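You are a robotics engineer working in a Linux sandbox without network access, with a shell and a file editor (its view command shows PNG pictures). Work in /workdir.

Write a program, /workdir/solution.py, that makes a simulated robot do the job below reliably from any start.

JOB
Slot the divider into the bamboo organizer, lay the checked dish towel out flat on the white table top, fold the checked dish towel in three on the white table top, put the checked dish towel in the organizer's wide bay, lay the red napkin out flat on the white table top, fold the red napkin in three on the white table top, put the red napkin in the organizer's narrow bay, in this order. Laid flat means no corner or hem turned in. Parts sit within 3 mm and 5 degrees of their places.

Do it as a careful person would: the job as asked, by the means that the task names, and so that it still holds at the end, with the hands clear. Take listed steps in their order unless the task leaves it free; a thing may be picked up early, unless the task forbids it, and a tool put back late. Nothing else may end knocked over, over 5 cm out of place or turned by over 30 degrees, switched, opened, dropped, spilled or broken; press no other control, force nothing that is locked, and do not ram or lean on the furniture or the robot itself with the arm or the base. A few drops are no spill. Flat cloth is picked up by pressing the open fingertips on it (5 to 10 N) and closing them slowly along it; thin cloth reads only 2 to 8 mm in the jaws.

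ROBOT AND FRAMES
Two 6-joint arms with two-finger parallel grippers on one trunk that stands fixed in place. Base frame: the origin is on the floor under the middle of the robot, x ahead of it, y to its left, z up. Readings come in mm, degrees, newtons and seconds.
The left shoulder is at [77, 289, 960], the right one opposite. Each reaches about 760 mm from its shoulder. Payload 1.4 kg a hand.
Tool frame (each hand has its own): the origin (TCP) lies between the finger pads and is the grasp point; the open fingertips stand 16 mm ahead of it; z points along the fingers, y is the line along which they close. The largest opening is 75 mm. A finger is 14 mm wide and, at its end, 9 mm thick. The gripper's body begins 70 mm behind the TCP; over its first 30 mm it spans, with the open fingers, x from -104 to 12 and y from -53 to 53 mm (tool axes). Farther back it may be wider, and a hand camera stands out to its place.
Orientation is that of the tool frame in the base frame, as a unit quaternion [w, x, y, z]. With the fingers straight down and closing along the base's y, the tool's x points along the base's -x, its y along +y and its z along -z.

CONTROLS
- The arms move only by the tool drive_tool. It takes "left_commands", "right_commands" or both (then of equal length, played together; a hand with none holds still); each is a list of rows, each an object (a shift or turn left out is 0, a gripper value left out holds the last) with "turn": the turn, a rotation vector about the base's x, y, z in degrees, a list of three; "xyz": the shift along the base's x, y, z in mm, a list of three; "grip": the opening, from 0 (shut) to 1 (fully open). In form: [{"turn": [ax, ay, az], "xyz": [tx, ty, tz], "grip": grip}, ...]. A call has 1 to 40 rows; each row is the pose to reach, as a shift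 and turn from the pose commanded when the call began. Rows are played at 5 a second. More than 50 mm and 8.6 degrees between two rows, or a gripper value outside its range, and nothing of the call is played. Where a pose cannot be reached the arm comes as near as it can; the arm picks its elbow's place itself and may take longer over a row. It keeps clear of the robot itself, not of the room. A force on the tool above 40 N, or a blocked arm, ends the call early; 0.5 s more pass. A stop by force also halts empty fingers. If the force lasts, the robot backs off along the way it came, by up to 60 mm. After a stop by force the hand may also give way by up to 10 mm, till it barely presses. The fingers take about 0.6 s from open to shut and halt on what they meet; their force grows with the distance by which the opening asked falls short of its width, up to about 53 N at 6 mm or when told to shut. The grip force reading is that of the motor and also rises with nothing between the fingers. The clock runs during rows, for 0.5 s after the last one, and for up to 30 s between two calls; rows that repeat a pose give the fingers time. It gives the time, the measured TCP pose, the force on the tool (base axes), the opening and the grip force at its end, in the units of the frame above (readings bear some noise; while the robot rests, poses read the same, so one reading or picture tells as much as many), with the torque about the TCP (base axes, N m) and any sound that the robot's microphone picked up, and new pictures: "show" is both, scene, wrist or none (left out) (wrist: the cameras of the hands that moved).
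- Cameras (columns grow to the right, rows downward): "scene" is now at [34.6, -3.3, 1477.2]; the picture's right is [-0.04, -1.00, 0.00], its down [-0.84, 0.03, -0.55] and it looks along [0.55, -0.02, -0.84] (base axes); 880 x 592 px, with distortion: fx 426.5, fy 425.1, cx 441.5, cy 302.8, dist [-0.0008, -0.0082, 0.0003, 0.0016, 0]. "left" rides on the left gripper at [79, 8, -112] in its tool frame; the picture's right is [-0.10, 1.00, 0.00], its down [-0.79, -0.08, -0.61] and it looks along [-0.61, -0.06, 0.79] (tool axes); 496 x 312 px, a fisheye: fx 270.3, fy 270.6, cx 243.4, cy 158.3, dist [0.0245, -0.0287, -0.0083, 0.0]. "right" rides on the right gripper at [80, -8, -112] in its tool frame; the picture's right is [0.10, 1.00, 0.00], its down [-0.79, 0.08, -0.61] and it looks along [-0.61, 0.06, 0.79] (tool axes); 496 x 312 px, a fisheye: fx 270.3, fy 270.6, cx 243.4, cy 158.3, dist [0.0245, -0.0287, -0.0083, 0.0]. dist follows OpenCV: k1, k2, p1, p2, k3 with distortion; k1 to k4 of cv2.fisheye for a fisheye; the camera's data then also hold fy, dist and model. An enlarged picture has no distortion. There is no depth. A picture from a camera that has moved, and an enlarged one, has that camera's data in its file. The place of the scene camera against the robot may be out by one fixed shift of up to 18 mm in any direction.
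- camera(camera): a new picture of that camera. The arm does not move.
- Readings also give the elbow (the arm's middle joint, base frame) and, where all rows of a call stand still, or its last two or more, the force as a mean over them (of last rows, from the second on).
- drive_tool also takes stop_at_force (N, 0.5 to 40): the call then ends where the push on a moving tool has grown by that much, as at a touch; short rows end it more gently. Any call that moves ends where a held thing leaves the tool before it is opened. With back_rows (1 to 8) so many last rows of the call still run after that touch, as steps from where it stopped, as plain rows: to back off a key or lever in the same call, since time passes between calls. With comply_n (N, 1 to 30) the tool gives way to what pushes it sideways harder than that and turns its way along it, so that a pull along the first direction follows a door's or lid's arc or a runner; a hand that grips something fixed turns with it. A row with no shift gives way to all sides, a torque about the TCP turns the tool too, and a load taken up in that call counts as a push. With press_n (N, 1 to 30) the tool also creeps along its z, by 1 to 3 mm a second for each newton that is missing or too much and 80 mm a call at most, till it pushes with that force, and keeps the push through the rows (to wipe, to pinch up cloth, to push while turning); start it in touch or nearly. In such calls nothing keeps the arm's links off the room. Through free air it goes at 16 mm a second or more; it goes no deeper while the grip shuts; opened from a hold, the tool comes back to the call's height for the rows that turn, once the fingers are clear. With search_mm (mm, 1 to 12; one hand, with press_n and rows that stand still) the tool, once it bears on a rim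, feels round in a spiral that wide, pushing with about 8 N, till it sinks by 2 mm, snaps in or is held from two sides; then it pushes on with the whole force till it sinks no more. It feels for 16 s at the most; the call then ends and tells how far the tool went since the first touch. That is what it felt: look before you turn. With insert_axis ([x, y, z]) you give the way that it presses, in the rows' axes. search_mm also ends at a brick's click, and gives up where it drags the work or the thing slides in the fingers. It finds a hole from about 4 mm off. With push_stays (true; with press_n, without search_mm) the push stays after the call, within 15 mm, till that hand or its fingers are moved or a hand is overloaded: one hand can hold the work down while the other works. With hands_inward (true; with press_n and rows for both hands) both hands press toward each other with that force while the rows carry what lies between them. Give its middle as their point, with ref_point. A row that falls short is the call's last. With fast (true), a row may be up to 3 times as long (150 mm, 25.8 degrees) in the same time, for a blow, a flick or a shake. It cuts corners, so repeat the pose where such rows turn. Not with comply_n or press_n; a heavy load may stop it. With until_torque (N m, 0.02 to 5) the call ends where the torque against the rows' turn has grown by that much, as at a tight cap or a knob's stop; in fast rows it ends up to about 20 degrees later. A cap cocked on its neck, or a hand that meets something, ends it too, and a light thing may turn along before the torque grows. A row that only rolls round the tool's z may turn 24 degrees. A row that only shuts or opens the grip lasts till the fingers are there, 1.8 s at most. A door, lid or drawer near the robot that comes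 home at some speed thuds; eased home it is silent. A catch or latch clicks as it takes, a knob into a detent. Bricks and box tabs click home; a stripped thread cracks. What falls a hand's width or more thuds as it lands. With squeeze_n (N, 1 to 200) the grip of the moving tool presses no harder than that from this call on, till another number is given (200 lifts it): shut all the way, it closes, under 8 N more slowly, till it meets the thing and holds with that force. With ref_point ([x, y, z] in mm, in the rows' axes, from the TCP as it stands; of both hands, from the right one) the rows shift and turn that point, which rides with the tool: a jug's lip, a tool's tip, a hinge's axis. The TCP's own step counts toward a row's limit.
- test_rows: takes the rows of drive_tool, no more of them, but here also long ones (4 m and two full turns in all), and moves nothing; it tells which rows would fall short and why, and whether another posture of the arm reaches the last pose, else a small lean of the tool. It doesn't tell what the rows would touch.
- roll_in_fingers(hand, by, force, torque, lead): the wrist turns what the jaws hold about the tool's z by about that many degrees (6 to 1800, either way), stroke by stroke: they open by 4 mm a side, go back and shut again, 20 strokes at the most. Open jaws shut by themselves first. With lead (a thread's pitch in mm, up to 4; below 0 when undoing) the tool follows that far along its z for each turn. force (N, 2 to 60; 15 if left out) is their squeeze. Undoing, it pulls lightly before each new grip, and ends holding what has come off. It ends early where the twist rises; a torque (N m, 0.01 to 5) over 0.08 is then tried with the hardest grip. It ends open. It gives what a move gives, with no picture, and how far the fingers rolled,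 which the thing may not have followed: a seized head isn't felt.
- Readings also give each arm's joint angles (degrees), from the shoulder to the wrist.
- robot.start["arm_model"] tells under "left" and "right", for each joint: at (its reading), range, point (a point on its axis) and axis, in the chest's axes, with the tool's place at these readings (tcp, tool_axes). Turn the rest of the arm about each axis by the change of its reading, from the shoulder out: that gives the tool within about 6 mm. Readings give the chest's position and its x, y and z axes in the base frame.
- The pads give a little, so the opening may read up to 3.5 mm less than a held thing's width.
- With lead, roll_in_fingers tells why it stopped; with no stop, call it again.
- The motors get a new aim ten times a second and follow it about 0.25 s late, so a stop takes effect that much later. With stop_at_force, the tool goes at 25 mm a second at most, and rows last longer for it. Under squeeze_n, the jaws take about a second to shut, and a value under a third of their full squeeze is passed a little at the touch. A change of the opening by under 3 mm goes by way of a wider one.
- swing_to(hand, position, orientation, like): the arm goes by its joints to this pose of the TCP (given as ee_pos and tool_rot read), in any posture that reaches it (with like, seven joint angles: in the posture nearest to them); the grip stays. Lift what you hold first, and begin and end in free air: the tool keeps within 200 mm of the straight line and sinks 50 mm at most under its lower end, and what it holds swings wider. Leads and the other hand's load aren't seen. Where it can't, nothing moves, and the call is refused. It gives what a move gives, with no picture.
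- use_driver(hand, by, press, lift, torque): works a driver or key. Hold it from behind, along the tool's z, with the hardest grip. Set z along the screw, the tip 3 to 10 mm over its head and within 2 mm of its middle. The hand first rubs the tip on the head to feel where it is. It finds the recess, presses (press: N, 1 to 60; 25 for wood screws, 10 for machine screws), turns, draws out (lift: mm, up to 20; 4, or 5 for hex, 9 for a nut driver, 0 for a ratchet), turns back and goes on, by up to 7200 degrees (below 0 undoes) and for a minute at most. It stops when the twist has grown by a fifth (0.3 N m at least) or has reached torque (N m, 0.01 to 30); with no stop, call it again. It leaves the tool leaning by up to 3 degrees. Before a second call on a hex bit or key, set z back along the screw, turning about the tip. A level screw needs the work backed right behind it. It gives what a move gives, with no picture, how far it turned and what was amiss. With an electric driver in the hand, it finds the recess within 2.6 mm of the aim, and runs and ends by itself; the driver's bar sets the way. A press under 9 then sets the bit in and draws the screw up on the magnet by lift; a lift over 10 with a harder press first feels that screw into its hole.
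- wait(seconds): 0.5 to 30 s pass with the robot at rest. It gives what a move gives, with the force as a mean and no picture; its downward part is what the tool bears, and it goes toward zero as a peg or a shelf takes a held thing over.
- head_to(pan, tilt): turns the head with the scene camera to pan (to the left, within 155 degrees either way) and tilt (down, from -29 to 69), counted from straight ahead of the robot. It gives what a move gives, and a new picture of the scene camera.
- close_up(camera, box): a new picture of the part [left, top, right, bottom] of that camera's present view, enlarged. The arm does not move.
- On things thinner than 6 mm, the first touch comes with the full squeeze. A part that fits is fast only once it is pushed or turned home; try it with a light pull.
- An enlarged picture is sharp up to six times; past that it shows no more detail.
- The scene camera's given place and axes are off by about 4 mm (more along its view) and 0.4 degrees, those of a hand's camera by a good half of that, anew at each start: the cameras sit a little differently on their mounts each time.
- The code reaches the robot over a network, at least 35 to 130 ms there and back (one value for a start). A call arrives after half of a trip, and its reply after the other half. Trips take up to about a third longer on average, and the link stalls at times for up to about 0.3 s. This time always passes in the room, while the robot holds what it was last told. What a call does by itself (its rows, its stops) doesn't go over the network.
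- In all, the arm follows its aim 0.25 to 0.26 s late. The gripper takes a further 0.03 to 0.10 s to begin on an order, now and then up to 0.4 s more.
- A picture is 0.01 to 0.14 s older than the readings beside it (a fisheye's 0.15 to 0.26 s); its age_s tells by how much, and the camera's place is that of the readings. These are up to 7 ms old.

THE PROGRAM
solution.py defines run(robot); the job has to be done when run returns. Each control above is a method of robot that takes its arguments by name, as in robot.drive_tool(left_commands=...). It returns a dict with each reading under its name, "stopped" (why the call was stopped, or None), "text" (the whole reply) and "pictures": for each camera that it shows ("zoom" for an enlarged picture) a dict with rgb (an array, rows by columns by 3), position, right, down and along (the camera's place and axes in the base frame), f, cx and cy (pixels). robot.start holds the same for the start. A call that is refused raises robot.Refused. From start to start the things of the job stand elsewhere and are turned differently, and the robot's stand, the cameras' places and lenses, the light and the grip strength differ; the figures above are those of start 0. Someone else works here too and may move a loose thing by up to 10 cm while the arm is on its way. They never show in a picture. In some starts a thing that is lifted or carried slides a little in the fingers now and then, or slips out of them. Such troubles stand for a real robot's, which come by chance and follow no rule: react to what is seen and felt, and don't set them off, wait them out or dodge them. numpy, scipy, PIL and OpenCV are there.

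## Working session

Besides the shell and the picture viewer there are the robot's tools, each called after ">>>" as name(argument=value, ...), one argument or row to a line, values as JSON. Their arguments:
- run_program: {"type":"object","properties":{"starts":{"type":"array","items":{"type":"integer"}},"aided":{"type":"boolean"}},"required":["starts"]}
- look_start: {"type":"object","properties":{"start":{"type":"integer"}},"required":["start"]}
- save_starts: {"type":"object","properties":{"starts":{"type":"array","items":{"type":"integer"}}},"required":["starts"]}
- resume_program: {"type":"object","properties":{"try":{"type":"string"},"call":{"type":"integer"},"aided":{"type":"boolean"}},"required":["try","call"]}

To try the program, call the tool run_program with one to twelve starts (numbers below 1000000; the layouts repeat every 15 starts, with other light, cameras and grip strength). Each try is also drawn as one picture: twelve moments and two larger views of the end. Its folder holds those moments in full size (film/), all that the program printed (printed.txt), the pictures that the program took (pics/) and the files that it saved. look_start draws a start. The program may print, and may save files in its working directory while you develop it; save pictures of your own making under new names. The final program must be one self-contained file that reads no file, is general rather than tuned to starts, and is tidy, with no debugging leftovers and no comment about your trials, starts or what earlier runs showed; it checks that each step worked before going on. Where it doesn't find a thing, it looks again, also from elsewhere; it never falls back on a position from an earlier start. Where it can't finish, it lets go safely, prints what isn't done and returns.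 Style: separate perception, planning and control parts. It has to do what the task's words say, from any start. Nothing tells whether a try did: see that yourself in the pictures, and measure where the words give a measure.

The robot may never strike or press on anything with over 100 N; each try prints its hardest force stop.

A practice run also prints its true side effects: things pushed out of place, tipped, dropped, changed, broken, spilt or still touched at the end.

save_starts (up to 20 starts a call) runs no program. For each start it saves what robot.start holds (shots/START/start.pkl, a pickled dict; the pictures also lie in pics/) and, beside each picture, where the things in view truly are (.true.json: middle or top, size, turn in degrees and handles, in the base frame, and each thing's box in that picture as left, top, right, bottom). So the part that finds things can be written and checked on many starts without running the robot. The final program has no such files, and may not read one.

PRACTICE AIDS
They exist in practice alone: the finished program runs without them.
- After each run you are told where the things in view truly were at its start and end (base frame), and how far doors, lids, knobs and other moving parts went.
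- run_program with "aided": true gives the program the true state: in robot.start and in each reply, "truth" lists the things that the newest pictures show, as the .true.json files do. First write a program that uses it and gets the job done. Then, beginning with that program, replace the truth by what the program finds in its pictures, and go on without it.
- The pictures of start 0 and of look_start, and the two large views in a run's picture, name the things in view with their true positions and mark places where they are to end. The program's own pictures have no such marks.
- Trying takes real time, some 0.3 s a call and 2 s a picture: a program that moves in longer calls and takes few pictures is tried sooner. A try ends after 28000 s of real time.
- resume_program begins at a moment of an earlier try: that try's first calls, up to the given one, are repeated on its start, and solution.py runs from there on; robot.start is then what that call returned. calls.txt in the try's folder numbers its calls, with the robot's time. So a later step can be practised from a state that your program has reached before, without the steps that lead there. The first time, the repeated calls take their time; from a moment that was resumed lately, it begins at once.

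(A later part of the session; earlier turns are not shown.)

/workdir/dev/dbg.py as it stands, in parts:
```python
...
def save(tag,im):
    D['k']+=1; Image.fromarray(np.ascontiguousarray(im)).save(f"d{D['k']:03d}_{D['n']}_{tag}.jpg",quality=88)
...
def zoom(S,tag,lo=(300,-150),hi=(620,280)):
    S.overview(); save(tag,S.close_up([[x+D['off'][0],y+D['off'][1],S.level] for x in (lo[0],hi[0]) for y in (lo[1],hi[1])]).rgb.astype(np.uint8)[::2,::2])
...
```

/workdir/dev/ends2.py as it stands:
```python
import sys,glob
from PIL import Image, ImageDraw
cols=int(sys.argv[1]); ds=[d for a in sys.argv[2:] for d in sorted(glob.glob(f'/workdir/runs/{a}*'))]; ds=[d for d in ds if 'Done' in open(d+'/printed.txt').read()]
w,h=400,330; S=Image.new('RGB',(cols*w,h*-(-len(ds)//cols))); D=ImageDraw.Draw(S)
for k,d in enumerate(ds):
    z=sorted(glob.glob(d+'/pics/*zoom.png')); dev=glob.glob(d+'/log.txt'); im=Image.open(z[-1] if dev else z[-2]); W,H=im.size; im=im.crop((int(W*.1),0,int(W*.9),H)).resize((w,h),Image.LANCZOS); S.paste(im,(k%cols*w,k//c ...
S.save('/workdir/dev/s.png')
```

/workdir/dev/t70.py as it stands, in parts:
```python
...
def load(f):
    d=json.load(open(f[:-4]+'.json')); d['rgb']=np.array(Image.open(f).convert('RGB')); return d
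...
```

>>> run_program(
  starts=[5025,5026,5027,5028,5029,5030,5031,5032,5033,5034,5035,5036],
)

```text
start 5025: the program ran to its end; ended at 424 s after 258 calls; force stops 0; side effects: none; picture: runs/075_start5025/film.png
truly, at the start (base frame, mm): bamboo divider middle [633.0, 25.0, 772.0], turned -69.0 degrees; checked dish towel middle [470.0, 49.0, 759.0]; white table top top [635.0, -22.0, 740.0], turned 90.0 degrees; organizer's wide bay top [485.0, -261.0, 744.0], turned 0.0 degrees; red napkin middle [466.0, 353.0, 762.0]; organizer's narrow bay top [485.0, -407.0, 744.0], turned 0.0 degrees; bamboo organizer middle [485.0, -322.0, 762.0], turned 0.0 degrees; slotted rest middle [633.0, 25.0, 751.0], turned -69.0 degrees
truly, at the end (base frame, mm): bamboo divider middle [484.0, -345.0, 771.0], turned -180.0 degrees; checked dish towel middle [486.0, -256.0, 747.0]; white table top top [635.0, -22.0, 740.0], turned 90.0 degrees; organizer's wide bay top [484.0, -261.0, 744.0], turned 0.0 degrees; red napkin middle [488.0, -402.0, 746.0]; organizer's narrow bay top [484.0, -407.0, 744.0], turned 0.0 degrees; bamboo organizer middle [484.0, -322.0, 762.0], turned 0.0 degrees
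Done: the divider is in its slot, and both cloths lie folded in their bays.

start 5026: the program ran to its end; ended at 442 s after 277 calls; force stops 0; side effects: none; picture: runs/075_start5026/film.png
truly, at the start (base frame, mm): bamboo divider middle [677.0, 41.0, 772.0], turned -92.0 degrees; checked dish towel middle [470.0, 50.0, 759.0]; white table top top [635.0, -22.0, 740.0], turned 90.0 degrees; organizer's wide bay top [485.0, -260.0, 744.0], turned 0.0 degrees; red napkin middle [466.0, 354.0, 762.0]; organizer's narrow bay top [485.0, -406.0, 744.0], turned 0.0 degrees; bamboo organizer middle [485.0, -322.0, 762.0], turned 0.0 degrees; slotted rest middle [677.0, 41.0, 751.0], turned -92.0 degrees
truly, at the end (base frame, mm): bamboo divider middle [484.0, -345.0, 771.0], turned -180.0 degrees; checked dish towel middle [483.0, -256.0, 747.0]; white table top top [635.0, -22.0, 740.0], turned 90.0 degrees; organizer's wide bay top [485.0, -260.0, 744.0], turned 0.0 degrees; red napkin middle [487.0, -406.0, 746.0]; organizer's narrow bay top [485.0, -406.0, 744.0], turned 0.0 degrees; bamboo organizer middle [485.0, -322.0, 762.0], turned 0.0 degrees
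Done: the divider is in its slot, and both cloths lie folded in their bays.

start 5027: the program ran to its end; ended at 533 s after 335 calls; force stops 0; side effects: none; picture: runs/075_start5027/film.png
truly, at the start (base frame, mm): bamboo divider middle [674.0, 7.0, 772.0], turned -107.0 degrees; checked dish towel middle [470.0, 49.0, 759.0]; white table top top [635.0, -22.0, 740.0], turned 90.0 degrees; organizer's wide bay top [485.0, -261.0, 744.0], turned 0.0 degrees; red napkin middle [466.0, 353.0, 762.0]; organizer's narrow bay top [485.0, -407.0, 744.0], turned 0.0 degrees; bamboo organizer middle [485.0, -322.0, 762.0], turned 0.0 degrees; slotted rest middle [674.0, 7.0, 751.0], turned -107.0 degrees
truly, at the end (base frame, mm): bamboo divider middle [485.0, -345.0, 771.0], turned 180.0 degrees; checked dish towel middle [486.0, -253.0, 747.0]; white table top top [635.0, -22.0, 740.0], turned 90.0 degrees; organizer's wide bay top [485.0, -261.0, 744.0], turned 0.0 degrees; red napkin middle [487.0, -409.0, 746.0]; organizer's narrow bay top [485.0, -407.0, 744.0], turned 0.0 degrees; bamboo organizer middle [485.0, -322.0, 762.0], turned 0.0 degrees
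Done: the divider is in its slot, and both cloths lie folded in their bays.

start 5028: the program ran to its end; ended at 440 s after 271 calls; force stops 0; side effects: none; picture: runs/075_start5028/film.png
truly, at the start (base frame, mm): bamboo divider middle [653.0, 1.0, 772.0], turned -86.0 degrees; checked dish towel middle [470.0, 49.0, 759.0]; white table top top [635.0, -22.0, 740.0], turned 90.0 degrees; organizer's wide bay top [485.0, -261.0, 744.0], turned 0.0 degrees; red napkin middle [466.0, 353.0, 762.0]; organizer's narrow bay top [485.0, -407.0, 744.0], turned 0.0 degrees; bamboo organizer middle [485.0, -322.0, 762.0], turned 0.0 degrees; slotted rest middle [653.0, 1.0, 751.0], turned -86.0 degrees
truly, at the end (base frame, mm): bamboo divider middle [484.0, -345.0, 771.0], turned -180.0 degrees; checked dish towel middle [480.0, -259.0, 747.0]; white table top top [635.0, -22.0, 740.0], turned 90.0 degrees; organizer's wide bay top [484.0, -261.0, 744.0], turned 0.0 degrees; red napkin middle [483.0, -410.0, 746.0]; organizer's narrow bay top [484.0, -407.0, 744.0], turned 0.0 degrees; bamboo organizer middle [484.0, -322.0, 762.0], turned 0.0 degrees
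Done: the divider is in its slot, and both cloths lie folded in their bays.

start 5029: the program ran to its end; ended at 491 s after 307 calls; force stops 0; side effects: none; picture: runs/075_start5029/film.png
truly, at the start (base frame, mm): bamboo divider middle [625.0, 5.0, 772.0], turned -87.0 degrees; checked dish towel middle [470.0, 50.0, 759.0]; white table top top [635.0, -22.0, 740.0], turned 90.0 degrees; organizer's wide bay top [485.0, -260.0, 744.0], turned 0.0 degrees; red napkin middle [466.0, 354.0, 762.0]; organizer's narrow bay top [485.0, -406.0, 744.0], turned 0.0 degrees; bamboo organizer middle [485.0, -322.0, 762.0], turned 0.0 degrees; slotted rest middle [625.0, 5.0, 751.0], turned -87.0 degrees
truly, at the end (base frame, mm): bamboo divider middle [492.0, -345.0, 771.0], turned 180.0 degrees; checked dish towel middle [498.0, -256.0, 748.0]; white table top top [635.0, -22.0, 740.0], turned 90.0 degrees; organizer's wide bay top [492.0, -261.0, 744.0], turned 0.0 degrees; red napkin middle [495.0, -407.0, 746.0]; organizer's narrow bay top [492.0, -407.0, 744.0], turned 0.0 degrees; bamboo organizer middle [492.0, -322.0, 762.0], turned 0.0 degrees
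Done: the divider is in its slot, and both cloths lie folded in their bays.

start 5030: the program ran to its end; ended at 576 s after 337 calls; force stops 0; side effects: none; picture: runs/075_start5030/film.png
truly, at the start (base frame, mm): bamboo divider middle [650.0, 34.0, 772.0], turned -70.0 degrees; checked dish towel middle [470.0, 50.0, 759.0]; white table top top [635.0, -22.0, 740.0], turned 90.0 degrees; organizer's wide bay top [485.0, -260.0, 744.0], turned 0.0 degrees; red napkin middle [466.0, 354.0, 762.0]; organizer's narrow bay top [485.0, -406.0, 744.0], turned 0.0 degrees; bamboo organizer middle [485.0, -322.0, 762.0], turned 0.0 degrees; slotted rest middle [650.0, 34.0, 751.0], turned -70.0 degrees
truly, at the end (base frame, mm): bamboo divider middle [484.0, -345.0, 771.0], turned 180.0 degrees; checked dish towel middle [476.0, -260.0, 748.0]; white table top top [635.0, -22.0, 740.0], turned 90.0 degrees; organizer's wide bay top [485.0, -260.0, 744.0], turned 0.0 degrees; red napkin middle [478.0, -406.0, 746.0]; organizer's narrow bay top [485.0, -406.0, 744.0], turned 0.0 degrees; bamboo organizer middle [485.0, -322.0, 762.0], turned 0.0 degrees
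Done: the divider is in its slot, and both cloths lie folded in their bays.

start 5031: the program ran to its end; ended at 479 s after 296 calls; force stops 0; side effects: none; picture: runs/075_start5031/film.png
truly, at the start (base frame, mm): bamboo divider middle [610.0, 18.0, 772.0], turned -91.0 degrees; checked dish towel middle [470.0, 49.0, 759.0]; white table top top [635.0, -22.0, 740.0], turned 90.0 degrees; organizer's wide bay top [485.0, -261.0, 744.0], turned 0.0 degrees; red napkin middle [466.0, 353.0, 762.0]; organizer's narrow bay top [485.0, -407.0, 744.0], turned 0.0 degrees; slotted rest middle [610.0, 18.0, 751.0], turned -91.0 degrees; bamboo organizer middle [485.0, -322.0, 762.0], turned 0.0 degrees
truly, at the end (base frame, mm): bamboo divider middle [485.0, -345.0, 771.0], turned -180.0 degrees; checked dish towel middle [490.0, -256.0, 747.0]; white table top top [635.0, -22.0, 740.0], turned 90.0 degrees; organizer's wide bay top [485.0, -260.0, 744.0], turned 0.0 degrees; red napkin middle [493.0, -400.0, 746.0]; organizer's narrow bay top [485.0, -406.0, 744.0], turned 0.0 degrees; bamboo organizer middle [485.0, -322.0, 762.0], turned 0.0 degrees
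Done: the divider is in its slot, and both cloths lie folded in their bays.

start 5032: the program ran to its end; ended at 586 s after 354 calls; force stops 0; side effects: none; picture: runs/075_start5032/film.png
truly, at the start (base frame, mm): bamboo divider middle [704.0, -12.0, 772.0], turned -117.0 degrees; checked dish towel middle [470.0, 50.0, 759.0]; white table top top [635.0, -22.0, 740.0], turned 90.0 degrees; organizer's wide bay top [485.0, -260.0, 744.0], turned 0.0 degrees; red napkin middle [466.0, 354.0, 762.0]; organizer's narrow bay top [485.0, -406.0, 744.0], turned 0.0 degrees; bamboo organizer middle [485.0, -322.0, 762.0], turned 0.0 degrees
truly, at the end (base frame, mm): bamboo divider middle [484.0, -345.0, 771.0], turned -180.0 degrees; checked dish towel middle [487.0, -257.0, 748.0]; white table top top [635.0, -22.0, 740.0], turned 90.0 degrees; organizer's wide bay top [484.0, -260.0, 744.0], turned 0.0 degrees; red napkin middle [492.0, -400.0, 746.0]; organizer's narrow bay top [484.0, -406.0, 744.0], turned 0.0 degrees; bamboo organizer middle [484.0, -322.0, 762.0], turned 0.0 degrees
Done: the divider is in its slot, and both cloths lie folded in their bays.

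start 5033: the program ran to its end; ended at 112 s after 109 calls; force stops 0; side effects: none; picture: runs/075_start5033/film.png
truly, at the start (base frame, mm): bamboo divider middle [615.0, 18.0, 772.0], turned -88.0 degrees; checked dish towel middle [470.0, 50.0, 759.0]; white table top top [635.0, -22.0, 740.0], turned 90.0 degrees; organizer's wide bay top [485.0, -260.0, 744.0], turned 0.0 degrees; red napkin middle [466.0, 354.0, 762.0]; organizer's narrow bay top [485.0, -406.0, 744.0], turned 0.0 degrees; bamboo organizer middle [485.0, -322.0, 762.0], turned 0.0 degrees; slotted rest middle [615.0, 18.0, 751.0], turned -88.0 degrees
truly, at the end (base frame, mm): bamboo divider middle [539.0, 28.0, 749.0], turned -95.0 degrees; checked dish towel middle [467.0, 50.0, 757.0]; white table top top [635.0, -22.0, 740.0], turned 90.0 degrees; organizer's wide bay top [485.0, -261.0, 744.0], turned 0.0 degrees; red napkin middle [466.0, 354.0, 762.0]; organizer's narrow bay top [485.0, -407.0, 744.0], turned 0.0 degrees; bamboo organizer middle [485.0, -322.0, 762.0], turned 0.0 degrees
Stopped, as the divider is not in view.
Not done: slot the divider, lay the checked dish towel flat, fold the checked dish towel in three, lay the checked dish towel neatly in its bay, lay the red napkin flat, fold the red napkin in three, lay the red napkin neatly in its bay.

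start 5034: the program ran to its end; ended at 868 s after 518 calls; force stops 0; side effects: none; picture: runs/075_start5034/film.png
truly, at the start (base frame, mm): bamboo divider middle [628.0, 69.0, 772.0], turned -102.0 degrees; checked dish towel middle [470.0, 50.0, 759.0]; white table top top [635.0, -22.0, 740.0], turned 90.0 degrees; organizer's wide bay top [485.0, -260.0, 744.0], turned 0.0 degrees; red napkin middle [466.0, 354.0, 762.0]; organizer's narrow bay top [485.0, -406.0, 744.0], turned 0.0 degrees; slotted rest middle [628.0, 69.0, 751.0], turned -102.0 degrees; bamboo organizer middle [485.0, -322.0, 762.0], turned 0.0 degrees
truly, at the end (base frame, mm): bamboo divider middle [484.0, -345.0, 771.0], turned -180.0 degrees; checked dish towel middle [486.0, -261.0, 748.0]; white table top top [635.0, -22.0, 740.0], turned 90.0 degrees; organizer's wide bay top [484.0, -260.0, 744.0], turned 0.0 degrees; red napkin middle [485.0, -402.0, 747.0]; organizer's narrow bay top [484.0, -406.0, 744.0], turned 0.0 degrees; bamboo organizer middle [484.0, -322.0, 762.0], turned 0.0 degrees
Done: the divider is in its slot, and both cloths lie folded in their bays.

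start 5035: the program ran to its end; ended at 417 s after 256 calls; force stops 0; side effects: none; picture: runs/075_start5035/film.png
truly, at the start (base frame, mm): bamboo divider middle [620.0, 13.0, 772.0], turned -94.0 degrees; checked dish towel middle [470.0, 50.0, 759.0]; white table top top [635.0, -22.0, 740.0], turned 90.0 degrees; organizer's wide bay top [485.0, -260.0, 744.0], turned 0.0 degrees; red napkin middle [466.0, 354.0, 762.0]; organizer's narrow bay top [485.0, -406.0, 744.0], turned 0.0 degrees; bamboo organizer middle [485.0, -322.0, 762.0], turned 0.0 degrees; slotted rest middle [620.0, 13.0, 751.0], turned -94.0 degrees
truly, at the end (base frame, mm): bamboo divider middle [485.0, -344.0, 771.0], turned 180.0 degrees; checked dish towel middle [486.0, -253.0, 748.0]; white table top top [635.0, -22.0, 740.0], turned 90.0 degrees; organizer's wide bay top [485.0, -260.0, 744.0], turned 0.0 degrees; red napkin middle [488.0, -408.0, 746.0]; organizer's narrow bay top [485.0, -406.0, 744.0], turned 0.0 degrees; bamboo organizer middle [485.0, -322.0, 762.0], turned 0.0 degrees
Done: the divider is in its slot, and both cloths lie folded in their bays.

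start 5036: the program ran to its end; ended at 428 s after 262 calls; force stops 0; side effects: none; picture: runs/075_start5036/film.png
truly, at the start (base frame, mm): bamboo divider middle [722.0, -64.0, 772.0], turned -88.0 degrees; checked dish towel middle [470.0, 49.0, 759.0]; white table top top [635.0, -22.0, 740.0], turned 90.0 degrees; organizer's wide bay top [485.0, -261.0, 744.0], turned 0.0 degrees; red napkin middle [466.0, 353.0, 762.0]; organizer's narrow bay top [485.0, -407.0, 744.0], turned 0.0 degrees; bamboo organizer middle [485.0, -322.0, 762.0], turned 0.0 degrees
truly, at the end (base frame, mm): bamboo divider middle [484.0, -344.0, 771.0], turned 180.0 degrees; checked dish towel middle [488.0, -255.0, 747.0]; white table top top [635.0, -22.0, 740.0], turned 90.0 degrees; organizer's wide bay top [485.0, -260.0, 744.0], turned 0.0 degrees; red napkin middle [486.0, -408.0, 746.0]; organizer's narrow bay top [485.0, -406.0, 744.0], turned 0.0 degrees; bamboo organizer middle [485.0, -322.0, 762.0], turned 0.0 degrees
Done: the divider is in its slot, and both cloths lie folded in their bays.
```

```bash
cd /workdir; cmp solution.py dev/solution_075.py && echo same; python3 dev/ends2.py 4 075_; cat runs/075_start5033/calls.txt | cut -c1-220 | tail -70; ls runs/075_start5033 runs/075_start5033/pics | head -80
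```

```text
same
40 45.8 s camera
41 49.3 s drive_tool
42 50.7 s drive_tool
43 52.1 s drive_tool
44 53.5 s drive_tool
45 54.6 s drive_tool
46 57.7 s drive_tool
47 57.7 s camera
48 57.9 s camera
49 58.0 s close_up
50 58.2 s camera
51 58.3 s close_up
52 64.0 s drive_tool
53 64.1 s camera
54 64.2 s close_up
55 66.7 s drive_tool
56 67.7 s drive_tool
57 69.4 s drive_tool
58 70.7 s drive_tool
59 77.3 s drive_tool
60 80.1 s drive_tool
61 82.1 s drive_tool
62 86.6 s drive_tool
63 86.7 s camera
64 86.8 s close_up
65 87.0 s close_up
66 88.9 s head_to
67 89.0 s camera
68 89.2 s close_up
69 89.3 s close_up
70 91.4 s head_to
71 91.5 s camera
72 91.7 s close_up
73 91.9 s close_up
74 93.6 s head_to
75 93.7 s camera
76 93.9 s close_up
77 94.1 s close_up
78 95.7 s head_to
79 95.8 s camera
80 96.0 s close_up
81 96.2 s close_up
82 98.0 s head_to
83 98.0 s camera
84 98.2 s close_up
85 98.4 s close_up
86 100.6 s head_to
87 100.7 s camera
88 100.8 s close_up
89 101.0 s close_up
90 102.7 s head_to
91 102.8 s camera
92 103.0 s close_up
93 103.2 s close_up
94 104.8 s head_to
95 104.9 s camera
96 105.1 s close_up
97 105.3 s close_up
98 107.1 s head_to
99 107.2 s camera
100 107.3 s close_up
101 107.6 s close_up
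102 109.7 s head_to
103 109.8 s camera
104 110.0 s close_up
105 110.2 s close_up
106 111.9 s head_to
107 112.0 s camera
108 112.2 s close_up
109 112.4 s close_up
runs/075_start5033:
calls.txt
film
film.png
pics
printed.txt
solution.py

runs/075_start5033/pics:
000_left.json
000_left.png
000_right.json
000_right.png
000_scene.json
000_scene.png
002_scene.json
002_scene.png
003_scene.json
003_scene.png
004_zoom.json
004_zoom.png
005_scene.json
005_scene.png
006_zoom.json
006_zoom.png
009_right.json
009_right.png
013_right.json
013_right.png
016_right.json
016_right.png
020_right.json
020_right.png
028_scene.json
028_scene.png
029_scene.json
029_scene.png
030_zoom.json
030_zoom.png
031_scene.json
031_scene.png
032_zoom.json
032_zoom.png
036_left.json
036_left.png
039_left.json
039_left.png
043_left.json
043_left.png
046_left.json
046_left.png
055_scene.json
055_scene.png
056_scene.json
056_scene.png
057_zoom.json
057_zoom.png
058_scene.json
058_scene.png
059_zoom.json
059_zoom.png
062_scene.json
062_scene.png
063_zoom.json
063_zoom.png
075_scene.json
075_scene.png
076_zoom.json
076_zoom.png
077_zoom.json
077_zoom.png
078_scene.json
078_scene.png
079_scene.json
079_scene.png
080_zoom.json
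080_zoom.png
081_zoom.json
081_zoom.png
082_scene.json
```

View /workdir/dev/s.png

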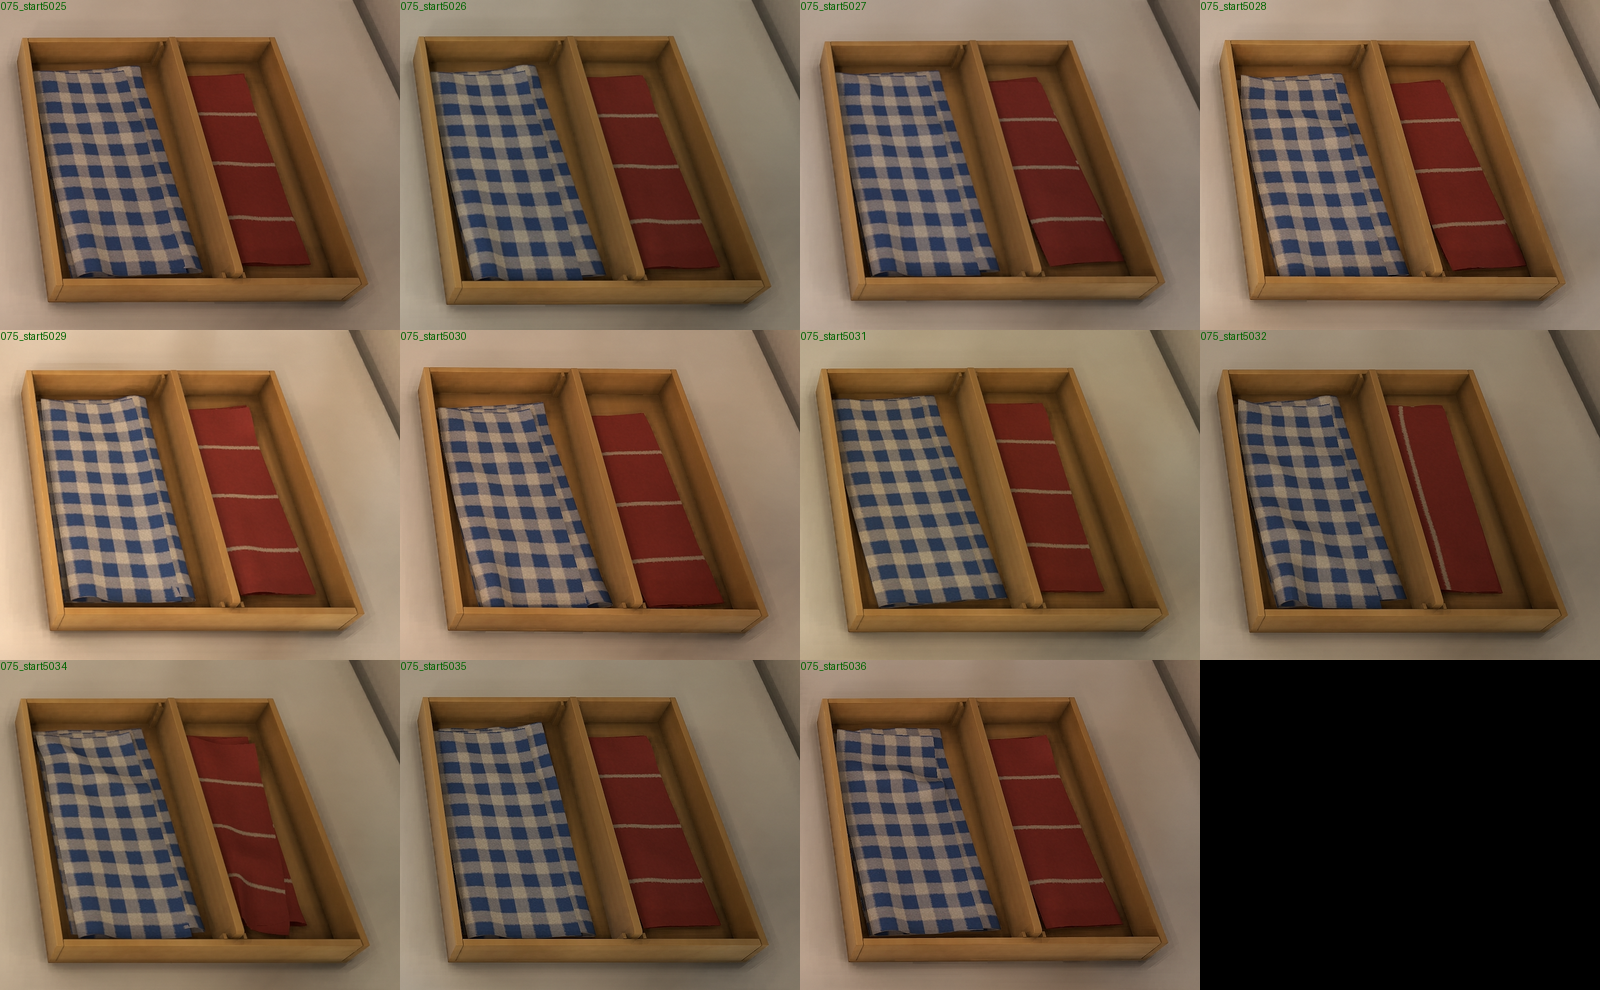

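View /workdir/runs/075_start5033/film.png

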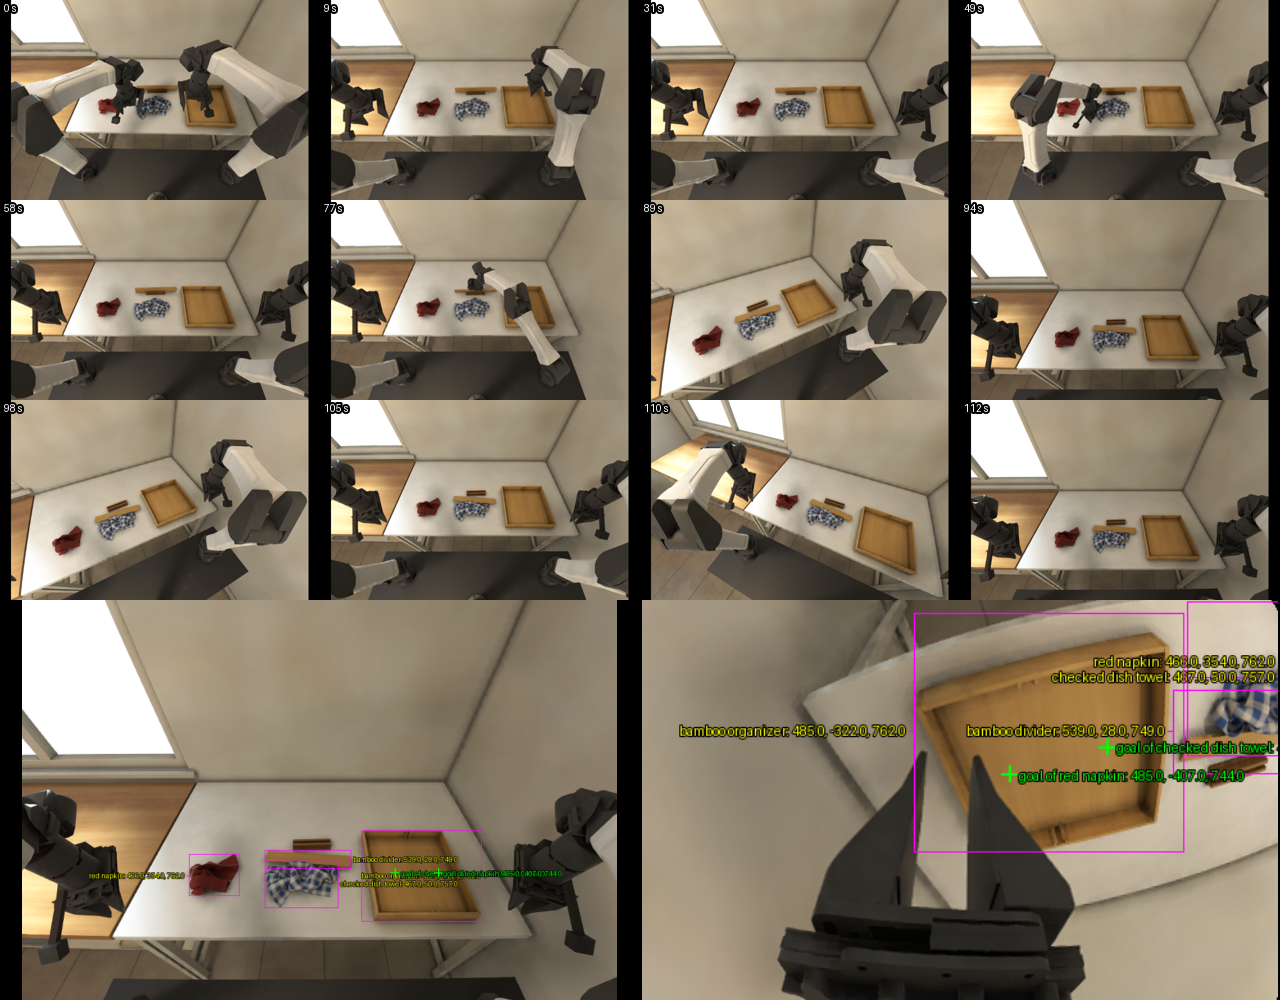

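```bash
cd /workdir; cat src/f_div.py | grep -v '# dev$'; sed -n '/^def plan_divider_grasp/,/^def [a-z_]*(.*/p' solution.py | head -60; grep -n "^DIVIDER" solution.py; ls runs/075_start5033/film; python3 - <<'E'
from PIL import Image
import glob
a=sorted(glob.glob('/workdir/runs/075_start5034/pics/*zoom.png'),key=lambda p:int(p.split('/')[-1].split('_')[0]))[-1]
f=sorted(glob.glob('/workdir/runs/075_start5033/film/*'))
ims=[Image.open(a).convert('RGB'),Image.open(f[5]).convert('RGB'),Image.open('/workdir/runs/075_start5033/pics/063_zoom.png').convert('RGB'),Image.open('/workdir/runs/075_start5033/pics/076_zoom.png').convert('RGB')]
S=Image.new('RGB',(1600,1100))
for i,im in enumerate(ims):
    im.thumbnail((800,550)); S.paste(im,((i%2)*800,(i//2)*550))
S.save('/workdir/dev/s2.png')
E
```

```text
# ---------------------------------------------------------------------------------------------
# The job: getting ready and slotting the divider
# ---------------------------------------------------------------------------------------------

def calibrate(station, hand):
    """Learn an arm's errors from its camera's views of the organizer and a touch on the table."""
    arms, views = station.arms, []
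    errors = arms.errors[hand] = ArmErrors(hand)
    station.search(station.find_organizer)
    centre, spot = station.organizer.centre, station.free_spot([360, 130 * SIDE[hand] + 50])
    if norm(centre - FOOT[hand]) < 600:
        stands = [(-155, 0, 250, 0, 8), (-35, 0, 160, 0, 0), (-90, 110, 170, -25, 0), (-10, 220, 130, -75, 0)]
    else:
        stands = [(-130, 340, 170, -60, 20), (0, 320, 130, -85, 20), (-5, 220, 130, -70, 30), (-90, 200, 190, -55, 35)]
    for x, y, height, yaw, pitch in stands:
        tip = at_height(centre[:2] + [x, y], station.level + height)
        arms.move({hand: [Pose(tip, pointing(yaw, pitch))]}, grips={hand: 0}, hold=1)
        views.append((arms.reading(hand), arms.hand_picture(hand)))
    errors.camera = np.median([camera_slip(picture, pose) for pose, picture in views], axis=0)
    for pose, picture in views:
        picture.remount(pose, pose, errors.camera)
    fit_arm_errors(errors, views, station.organizer)
    down = Pose(at_height(spot, station.level), pointing(azimuth(hand, spot)))
    arms.move({hand: [down.shifted(UP * 130), down.shifted(UP * 22)]}, [FAST, CARRY])
    arms.touch_down([hand], 7)
    sag = arms.pose(hand).tip[2] - station.level
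    if abs(sag) > 20:
        raise Setback(f"the {hand} hand does not meet the table where it is seen")
    errors.shift_arm(-sag * UP)
    arms.shift({hand: UP * 15})
    if not station.search(station.organizer_stays):
        raise Setback("the organizer has moved")


def get_ready(station):
    station.search(station.survey)
    for hand in ("right", "left"):
        retry(station, 3, calibrate, hand)
    station.recentre()


def take_divider(station):
    """Grip the divider's top edge and lift it; gives it as carried."""
    arms = station.arms
    divider = station.search(station.find_divider)
    grasp = plan_divider_grasp(divider)
    if grasp is None:
        raise Setback("the divider is out of reach")
    back = -grasp.open_pose.rot[:, 2]
    hover = grasp.open_pose.shifted(25 * (back + UP))
    arms.move({"right": [hover.shifted(70 * UP + 40 * back), hover]}, [FAST, CARRY], {"right": 46}, hold=2)
    seen, agreeing = station.measure_divider(divider, 6)
    if agreeing < 60 or abs(divider.offset(seen)[1]) > 3:
        raise Setback("the divider has moved")
    for _ in range(2):
        arms.move({"right": [grasp.open_pose]}, SLOW, hold=1)
    closing = [arms.aim("right", grasp.open_pose.toward(grasp.shut_pose, share)) for share in np.arange(1, 7) / 6]
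    arms.play({"right": closing}, {"right": [42, 38, 34, 30, 26, 22]})
    held, upward = grasp.shut_pose, grasp.divider.rot[:, 2]
    for _ in range(4):
        arms.move({"right": [held]}, SLOW, hold=2)
        arms.stand(["right"], 5, {"right": [17, 12, 6, 0, 0]})
        if arms.opening("right") > 11:
            held = held.shifted(5 * upward)
        elif arms.opening("right") > 4 and (arms.pose("right").tip - held.tip) @ upward < 4:
            break
        arms.stand(["right"], 2, {"right": 22})
    else:
        raise Setback("the fingers do not shut well on the divider")
    arms.move({"right": [held.shifted(UP * 30), held.shifted(UP * 100)]}, [25, CARRY])
    return Carried(held, grasp.divider)


def holds_divider(arms):
    return 4 < arms.opening("right") < 11


def bring(arms, carried, boxes, speed, hold=0):
    """Carry the divider through these places."""
    if not holds_divider(arms):
        raise Setback("the divider is not in the hand")
    arms.move({"right": [carried.pose(box) for box in boxes]}, speed, hold=hold)


def stand_slantwise(station, carried):
    """Press the carried divider on the organizer's floor, which levels it; gives it as carried then."""
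    arms = station.arms
    for _ in range(3):
        bring(arms, carried, [station.slantwise().moved(UP * 110)], CARRY)
        if station.follow_organizer():
            break
        bring(arms, carried, [Box.standing(WAITING, station.level + 170, 0, DIVIDER_SIZE)], CARRY, hold=2)
        station.look_for(station.find_organizer)
    slantwise = station.slantwise()
    bring(arms, carried, [slantwise.moved(UP * 12)], CARRY, hold=1)
    arms.touch_down(["right"], 6)
    touching = arms.pose("right").shifted(UP * PRESS_GIVE)
    box = carried.box(touching)
    return Carried(touching, box.moved(UP * (slantwise.centre - box.centre), pitch=np.degrees(np.arcsin(box.rot[2, 0]))))


def true_up(station, carried):
    """Level the carried divider, then look how it hangs over the slot."""
    carried, arms = stand_slantwise(station, carried), station.arms
    bring(arms, carried, [carried.box(arms.pose("right")).moved(UP * (RIM + 27))], CARRY)
    bring(arms, carried, [entering(station.seat(), depth) for depth in (-32, -12)], [CARRY, SLOW], hold=2)
    seen = station.measure_held_divider(carried.box(arms.pose("right")))
    return Carried(arms.pose("right"), seen)


def ease_in(station, carried, aside):
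    """Lead the divider's near end into the slot and let the far end follow; tells whether it reached the floor."""
    arms, seat = station.arms, station.seat().moved([0, aside, 0])
    for _ in range(4):
        bring(arms, carried, [entering(seat, -30), entering(seat, -7)], SLOW, hold=2)
        if norm(entering(seat, -7).offset(carried.box(arms.pose("right")))[:2]) < 1.2:
            break
    bring(arms, carried, [entering(seat, 28), entering(seat, 31, 0)], 20)
    for press in (6, 10):
        arms.touch_down(["right"], press)
        offset = seat.offset(carried.box(arms.pose("right")))
        if not 0.5 < offset[2] < 7:
            break
    return offset[2] < 5 and abs(offset[1]) < 6


def draw_out(station):
    """Lift the divider clear of the rim; where the organizer may have come up with it, press both down and lift again."""
    arms = station.arms
    for press in (0, 18):
        if press:
            arms.touch_down(["right"], press)
        arms.shift({"right": UP * max(station.level + 125 - arms.pose("right").tip[2], 0)}, 25)
        if station.follow_organizer():
            return


def insert_divider(station):
    """Take the divider and seat it in the organizer's slot."""
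    arms, carried = station.arms, take_divider(station)
    for aside in (0, 0, -2, 2):
        try:
            if ease_in(station, true_up(station, carried), aside):
                break
        except Setback:
            if not holds_divider(arms):
                raise
        draw_out(station)
    else:
        stand_slantwise(station, carried)
    arms.stand(["right"], 2, {"right": 30})
    arms.shift({"right": UP * 50}, 80)
    station.search(station.check_seated)


def slot_divider(station):
    retry(station, 4, insert_divider)
    station.find_rest()
def plan_divider_grasp(divider):
    """Grip the top edge near its middle; where the arm must lean across the divider, this tips toward the hand."""
    along = at_height(heading(wrap(divider.yaw - 50, 180) + 50), 0)
    away, yaw = np.cross(along, UP), bearing(along)
    leans = [turn(-along, lean) for lean in range(0, 58, 2)]
    best = np.inf, None
    for pitch, offset in product((28.0, 20.0), (0.0, 12.0, 24.0)):
        rot, top = pointing(yaw, pitch), divider.point([0, 0, DIVIDER_SIZE[2] / 2]) - along * offset
        hinge = top - away * REST_SIZE[1] / 2 - UP * (DIVIDER_SIZE[2] + REST_FLOOR)
        opened = [Pose(top - lean @ (13 * UP + 10 * (lean @ away)[2] * away), lean @ rot) for lean in leans]
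        shut = [Pose(hinge + lean @ (top - 23 * UP - hinge), lean @ rot) for lean in leans]
        first, second = (next((i for i, pose in enumerate(poses) if joint_room("right", pose) > 5), np.inf)
                         for poses in (opened, shut))
        if first + second + offset / 10 < best[0]:
            tipped = Box(hinge + leans[second] @ (divider.centre - hinge), leans[second] @ turn(UP, yaw), DIVIDER_SIZE)
            best = first + second + offset / 10, DividerGrasp(opened[first], shut[second], tipped)
    return best[1]


def entering(seat, depth, tilt=4.5):
246:DIVIDER_SIZE = np.array([298.0, 8.0, 52.0])
00_0s.png
01_9s.png
02_31s.png
03_49s.png
04_58s.png
05_77s.png
06_89s.png
07_94s.png
08_98s.png
09_105s.png
10_110s.png
11_112s.png
```

View /workdir/dev/s2.png

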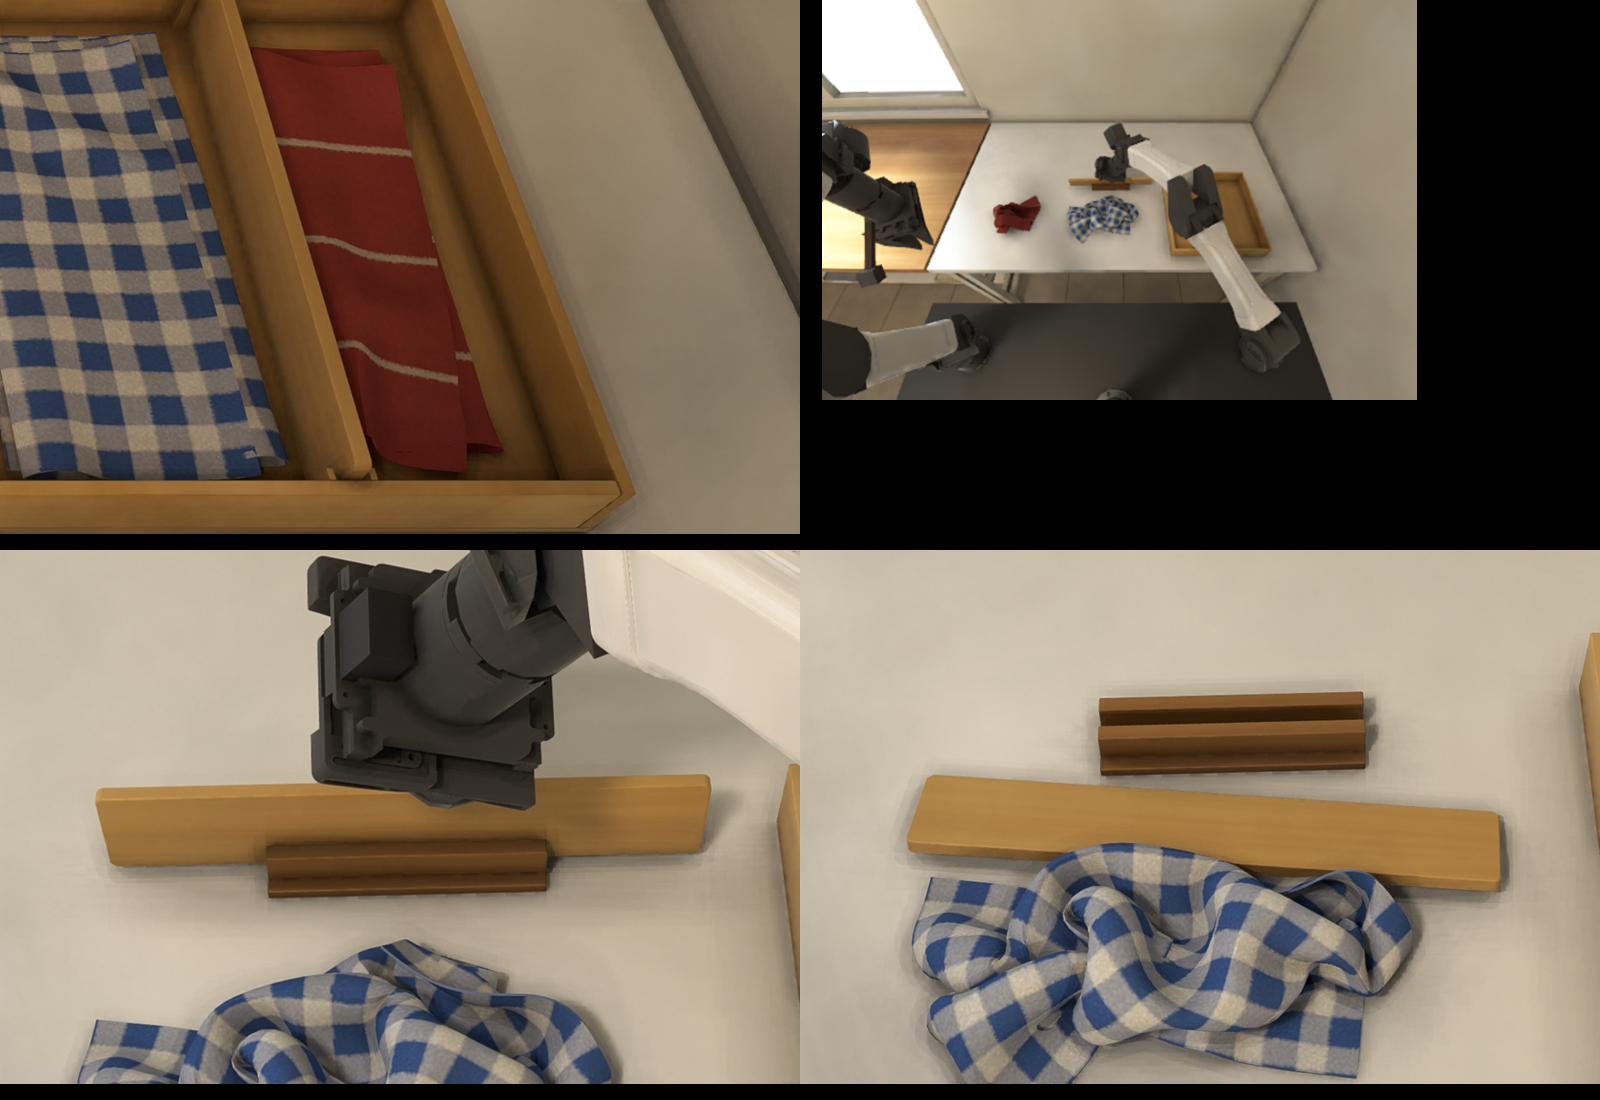

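```bash
cd /workdir; ls -t dev/*.py | head -40 | tr '\n' ' '; echo; cat dev/ends2.py; grep -n "open(\|pickle\|import \|print(\|truth\|start [0-9]\|trial\|# dev" solution.py; sed -n '/^def fold_in_three/,/^def /p' solution.py; sed -n '/    def find_cloth/,/    def /p' solution.py; cat runs/075_start5025/pics/$(ls runs/075_start5025/pics | grep zoom.json | sed -n 12p)
```

```text
dev/solution_075.py dev/r74.py dev/y26.py dev/solution_073.py dev/t74.py dev/t73.py dev/t72.py dev/r72.py dev/y25.py dev/solution_071.py dev/y24.py dev/drop.py dev/y23.py dev/hist.py dev/m9.py dev/y22.py dev/y21.py dev/pf.py dev/ev.py dev/y20.py dev/m8.py dev/er.py dev/y19.py dev/m1.py dev/t79.py dev/t78.py dev/e9.py dev/t77.py dev/t76.py dev/t75.py dev/y18.py dev/dbg.py dev/e8.py dev/t71.py dev/ps.py dev/y17.py dev/t70.py dev/cs.py dev/y16.py dev/y15.py 
import sys,glob
from PIL import Image, ImageDraw
cols=int(sys.argv[1]); ds=[d for a in sys.argv[2:] for d in sorted(glob.glob(f'/workdir/runs/{a}*'))]; ds=[d for d in ds if 'Done' in open(d+'/printed.txt').read()]
w,h=400,330; S=Image.new('RGB',(cols*w,h*-(-len(ds)//cols))); D=ImageDraw.Draw(S)
for k,d in enumerate(ds):
    z=sorted(glob.glob(d+'/pics/*zoom.png')); dev=glob.glob(d+'/log.txt'); im=Image.open(z[-1] if dev else z[-2]); W,H=im.size; im=im.crop((int(W*.1),0,int(W*.9),H)).resize((w,h),Image.LANCZOS); S.paste(im,(k%cols*w,k//cols*h)); D.text((k%cols*w+1,k//cols*h),d.split('/')[-1],fill=(0,100,0))
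S.save('/workdir/dev/s.png')
6:import re
7:from collections import Counter
8:from contextlib import suppress
9:from dataclasses import dataclass, field
10:from itertools import combinations, permutations, product, takewhile
12:import cv2
13:import numpy as np
14:from scipy import ndimage, optimize
15:from scipy.spatial.transform import Rotation
425:        def cost(trial):
426:            miss = misses(trial) / scale
427:            return np.r_[0.5 * np.sign(miss) * np.sqrt(np.log1p(miss ** 2)), (trial - guess) / spread]
1327:                trials = ((ways, self.after(now, ways, speed, gap)) for ways in choice({hand: poses[hand] for hand in group}))
1328:                ways, now = next((trial for trial in trials if trial[1]), (None, None))
2090:        print(f"Stopped, as {setback}.")
2096:    print(f"Not done: {', '.join(left)}." if left else "Done: the divider is in its slot, and both cloths lie folded in their bays.")
def fold_in_three(station, sighting, choosy):
    """Lift the flat cloth by the crease after its left third and lay that on the right hem."""
    def through(pinches, places):
        return carrying(pinches, sheet, places, station.level, arms.gap_at)

    arms, sheet = station.arms, sighting.sheet
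    rise, over = fold_arc(sighting.cloth)
    pinches = next((pinches for pinches in plan_crease_holds(sighting, station.level, station.obstacles)[:40]
                    if arms.can_follow({hand: [pinches[hand].pose(station.level)] + way
                                        for hand, way in through(pinches, rise + over).items()})), None)
    if pinches is None:
        raise Setback(f"the hands cannot reach both ends of the {sighting.cloth.name}'s crease")
    pinch_up(station, sighting, pinches)
    if not pleats_neat(station, sighting) and choosy:
        arms.smooth_out(SIDE)
        raise Setback(f"the {sighting.cloth.name} bunches up in the fingers")
    arms.move(through(pinches, rise), 70, hold=1)
    arms.move(through(pinches, over), 70, hold=1)
    arms.stand(SIDE, 2, dict.fromkeys(SIDE, 20))
    arms.move(through(pinches, over[-1] + np.array([(-30, 0, 0), (-34, 35, 0)])), 60)


def draw_to_edge(station, sighting):
    def find_cloth(self, cloth, height=1.0):
        """The cloth's outline, taken to lie this high over the table."""
        view = TopView(self.scene, (200, -650), (950, 600), self.level + height, 3.0)
        lines = view.outlines(view.cloth_mask(cloth), 1500)
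        if not lines:
            raise Setback(f"the {cloth.name} is not in view")
        points = np.vstack([line for line in lines if norm(line.mean(0) - lines[0].mean(0)) < cloth.length])
        low, high = points.min(0) - 35, points.max(0) + 35
        picture = self.close_up([[x, y, self.level + height] for x in (low[0], high[0]) for y in (low[1], high[1])], 0)
        view = TopView(picture, low, high, self.level + height)
        lines = view.outlines(view.cloth_mask(cloth), 1500)
        if not lines:
            raise Setback(f"the {cloth.name} is not clear in the picture")
        return Sighting(cloth, view, lines[0])

    def free_spot(self, wish):
{"position": [35.7, -0.0, 1478.3], "right": [-0.0002, -1.0, 0.0], "down": [-0.8297, 0.0002, -0.5582], "along": [0.5582, -0.0001, -0.8297], "f": 2964.6, "cx": 537.5, "cy": 557.4, "age_s": 0.024}
```

```bash
cd /workdir; cat > dev/flats.py <<'E'
import glob,json,cv2,numpy as np
from multiprocessing import Pool
from PIL import Image, ImageDraw
def one(d):
    best={}
    rows=[]
    for p in sorted(glob.glob(d+'/pics/*zoom.png'),key=lambda p:int(p.split('/')[-1].split('_')[0])):
        j=json.load(open(p[:-3]+'json')); im=cv2.imread(p); s=300/im.shape[1]; im=cv2.resize(im,None,fx=s,fy=s,interpolation=cv2.INTER_AREA).astype(float)+3
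        b,g,r=im[...,0],im[...,1],im[...,2]; k=(738/-j['along'][2]/j['f']/s)**2/-j['along'][2]
        out=[p]
        for m in ((b/r>1.15),(r/g>2.1)):
            m=m.astype(np.uint8); edge=m[0].sum()+m[-1].sum()+m[:,0].sum()+m[:,-1].sum()
            out.append(m.sum()*k if edge<3 else 0)
        rows.append(out)
    res=[]
    for c in (1,2):
        a=np.array([r[c] for r in rows]); i=np.nonzero(a>0.93*a.max())[0][-1]; res.append(rows[i][0])
    return res
ds=[d for d in sorted(glob.glob('runs/075_*')) if 'Done' in open(d+'/printed.txt').read()]
R=Pool(6).map(one,ds); w,h=300,260; S=Image.new('RGB',(6*w,4*h)); D=ImageDraw.Draw(S)
for k,(d,r) in enumerate(zip(ds,R)):
    for c in (0,1):
        im=Image.open(r[c]).convert('RGB'); im.thumbnail((w,h),Image.LANCZOS); x,y=k%6*w,(k//6+2*c)*h; S.paste(im,(x,y)); D.text((x+2,y),d[-4:]+' '+r[c].split('/')[-1],fill=(0,0,0))
S.save('dev/s.png')
E
timeout 200 python3 dev/flats.py
```

```text
(no output)
```

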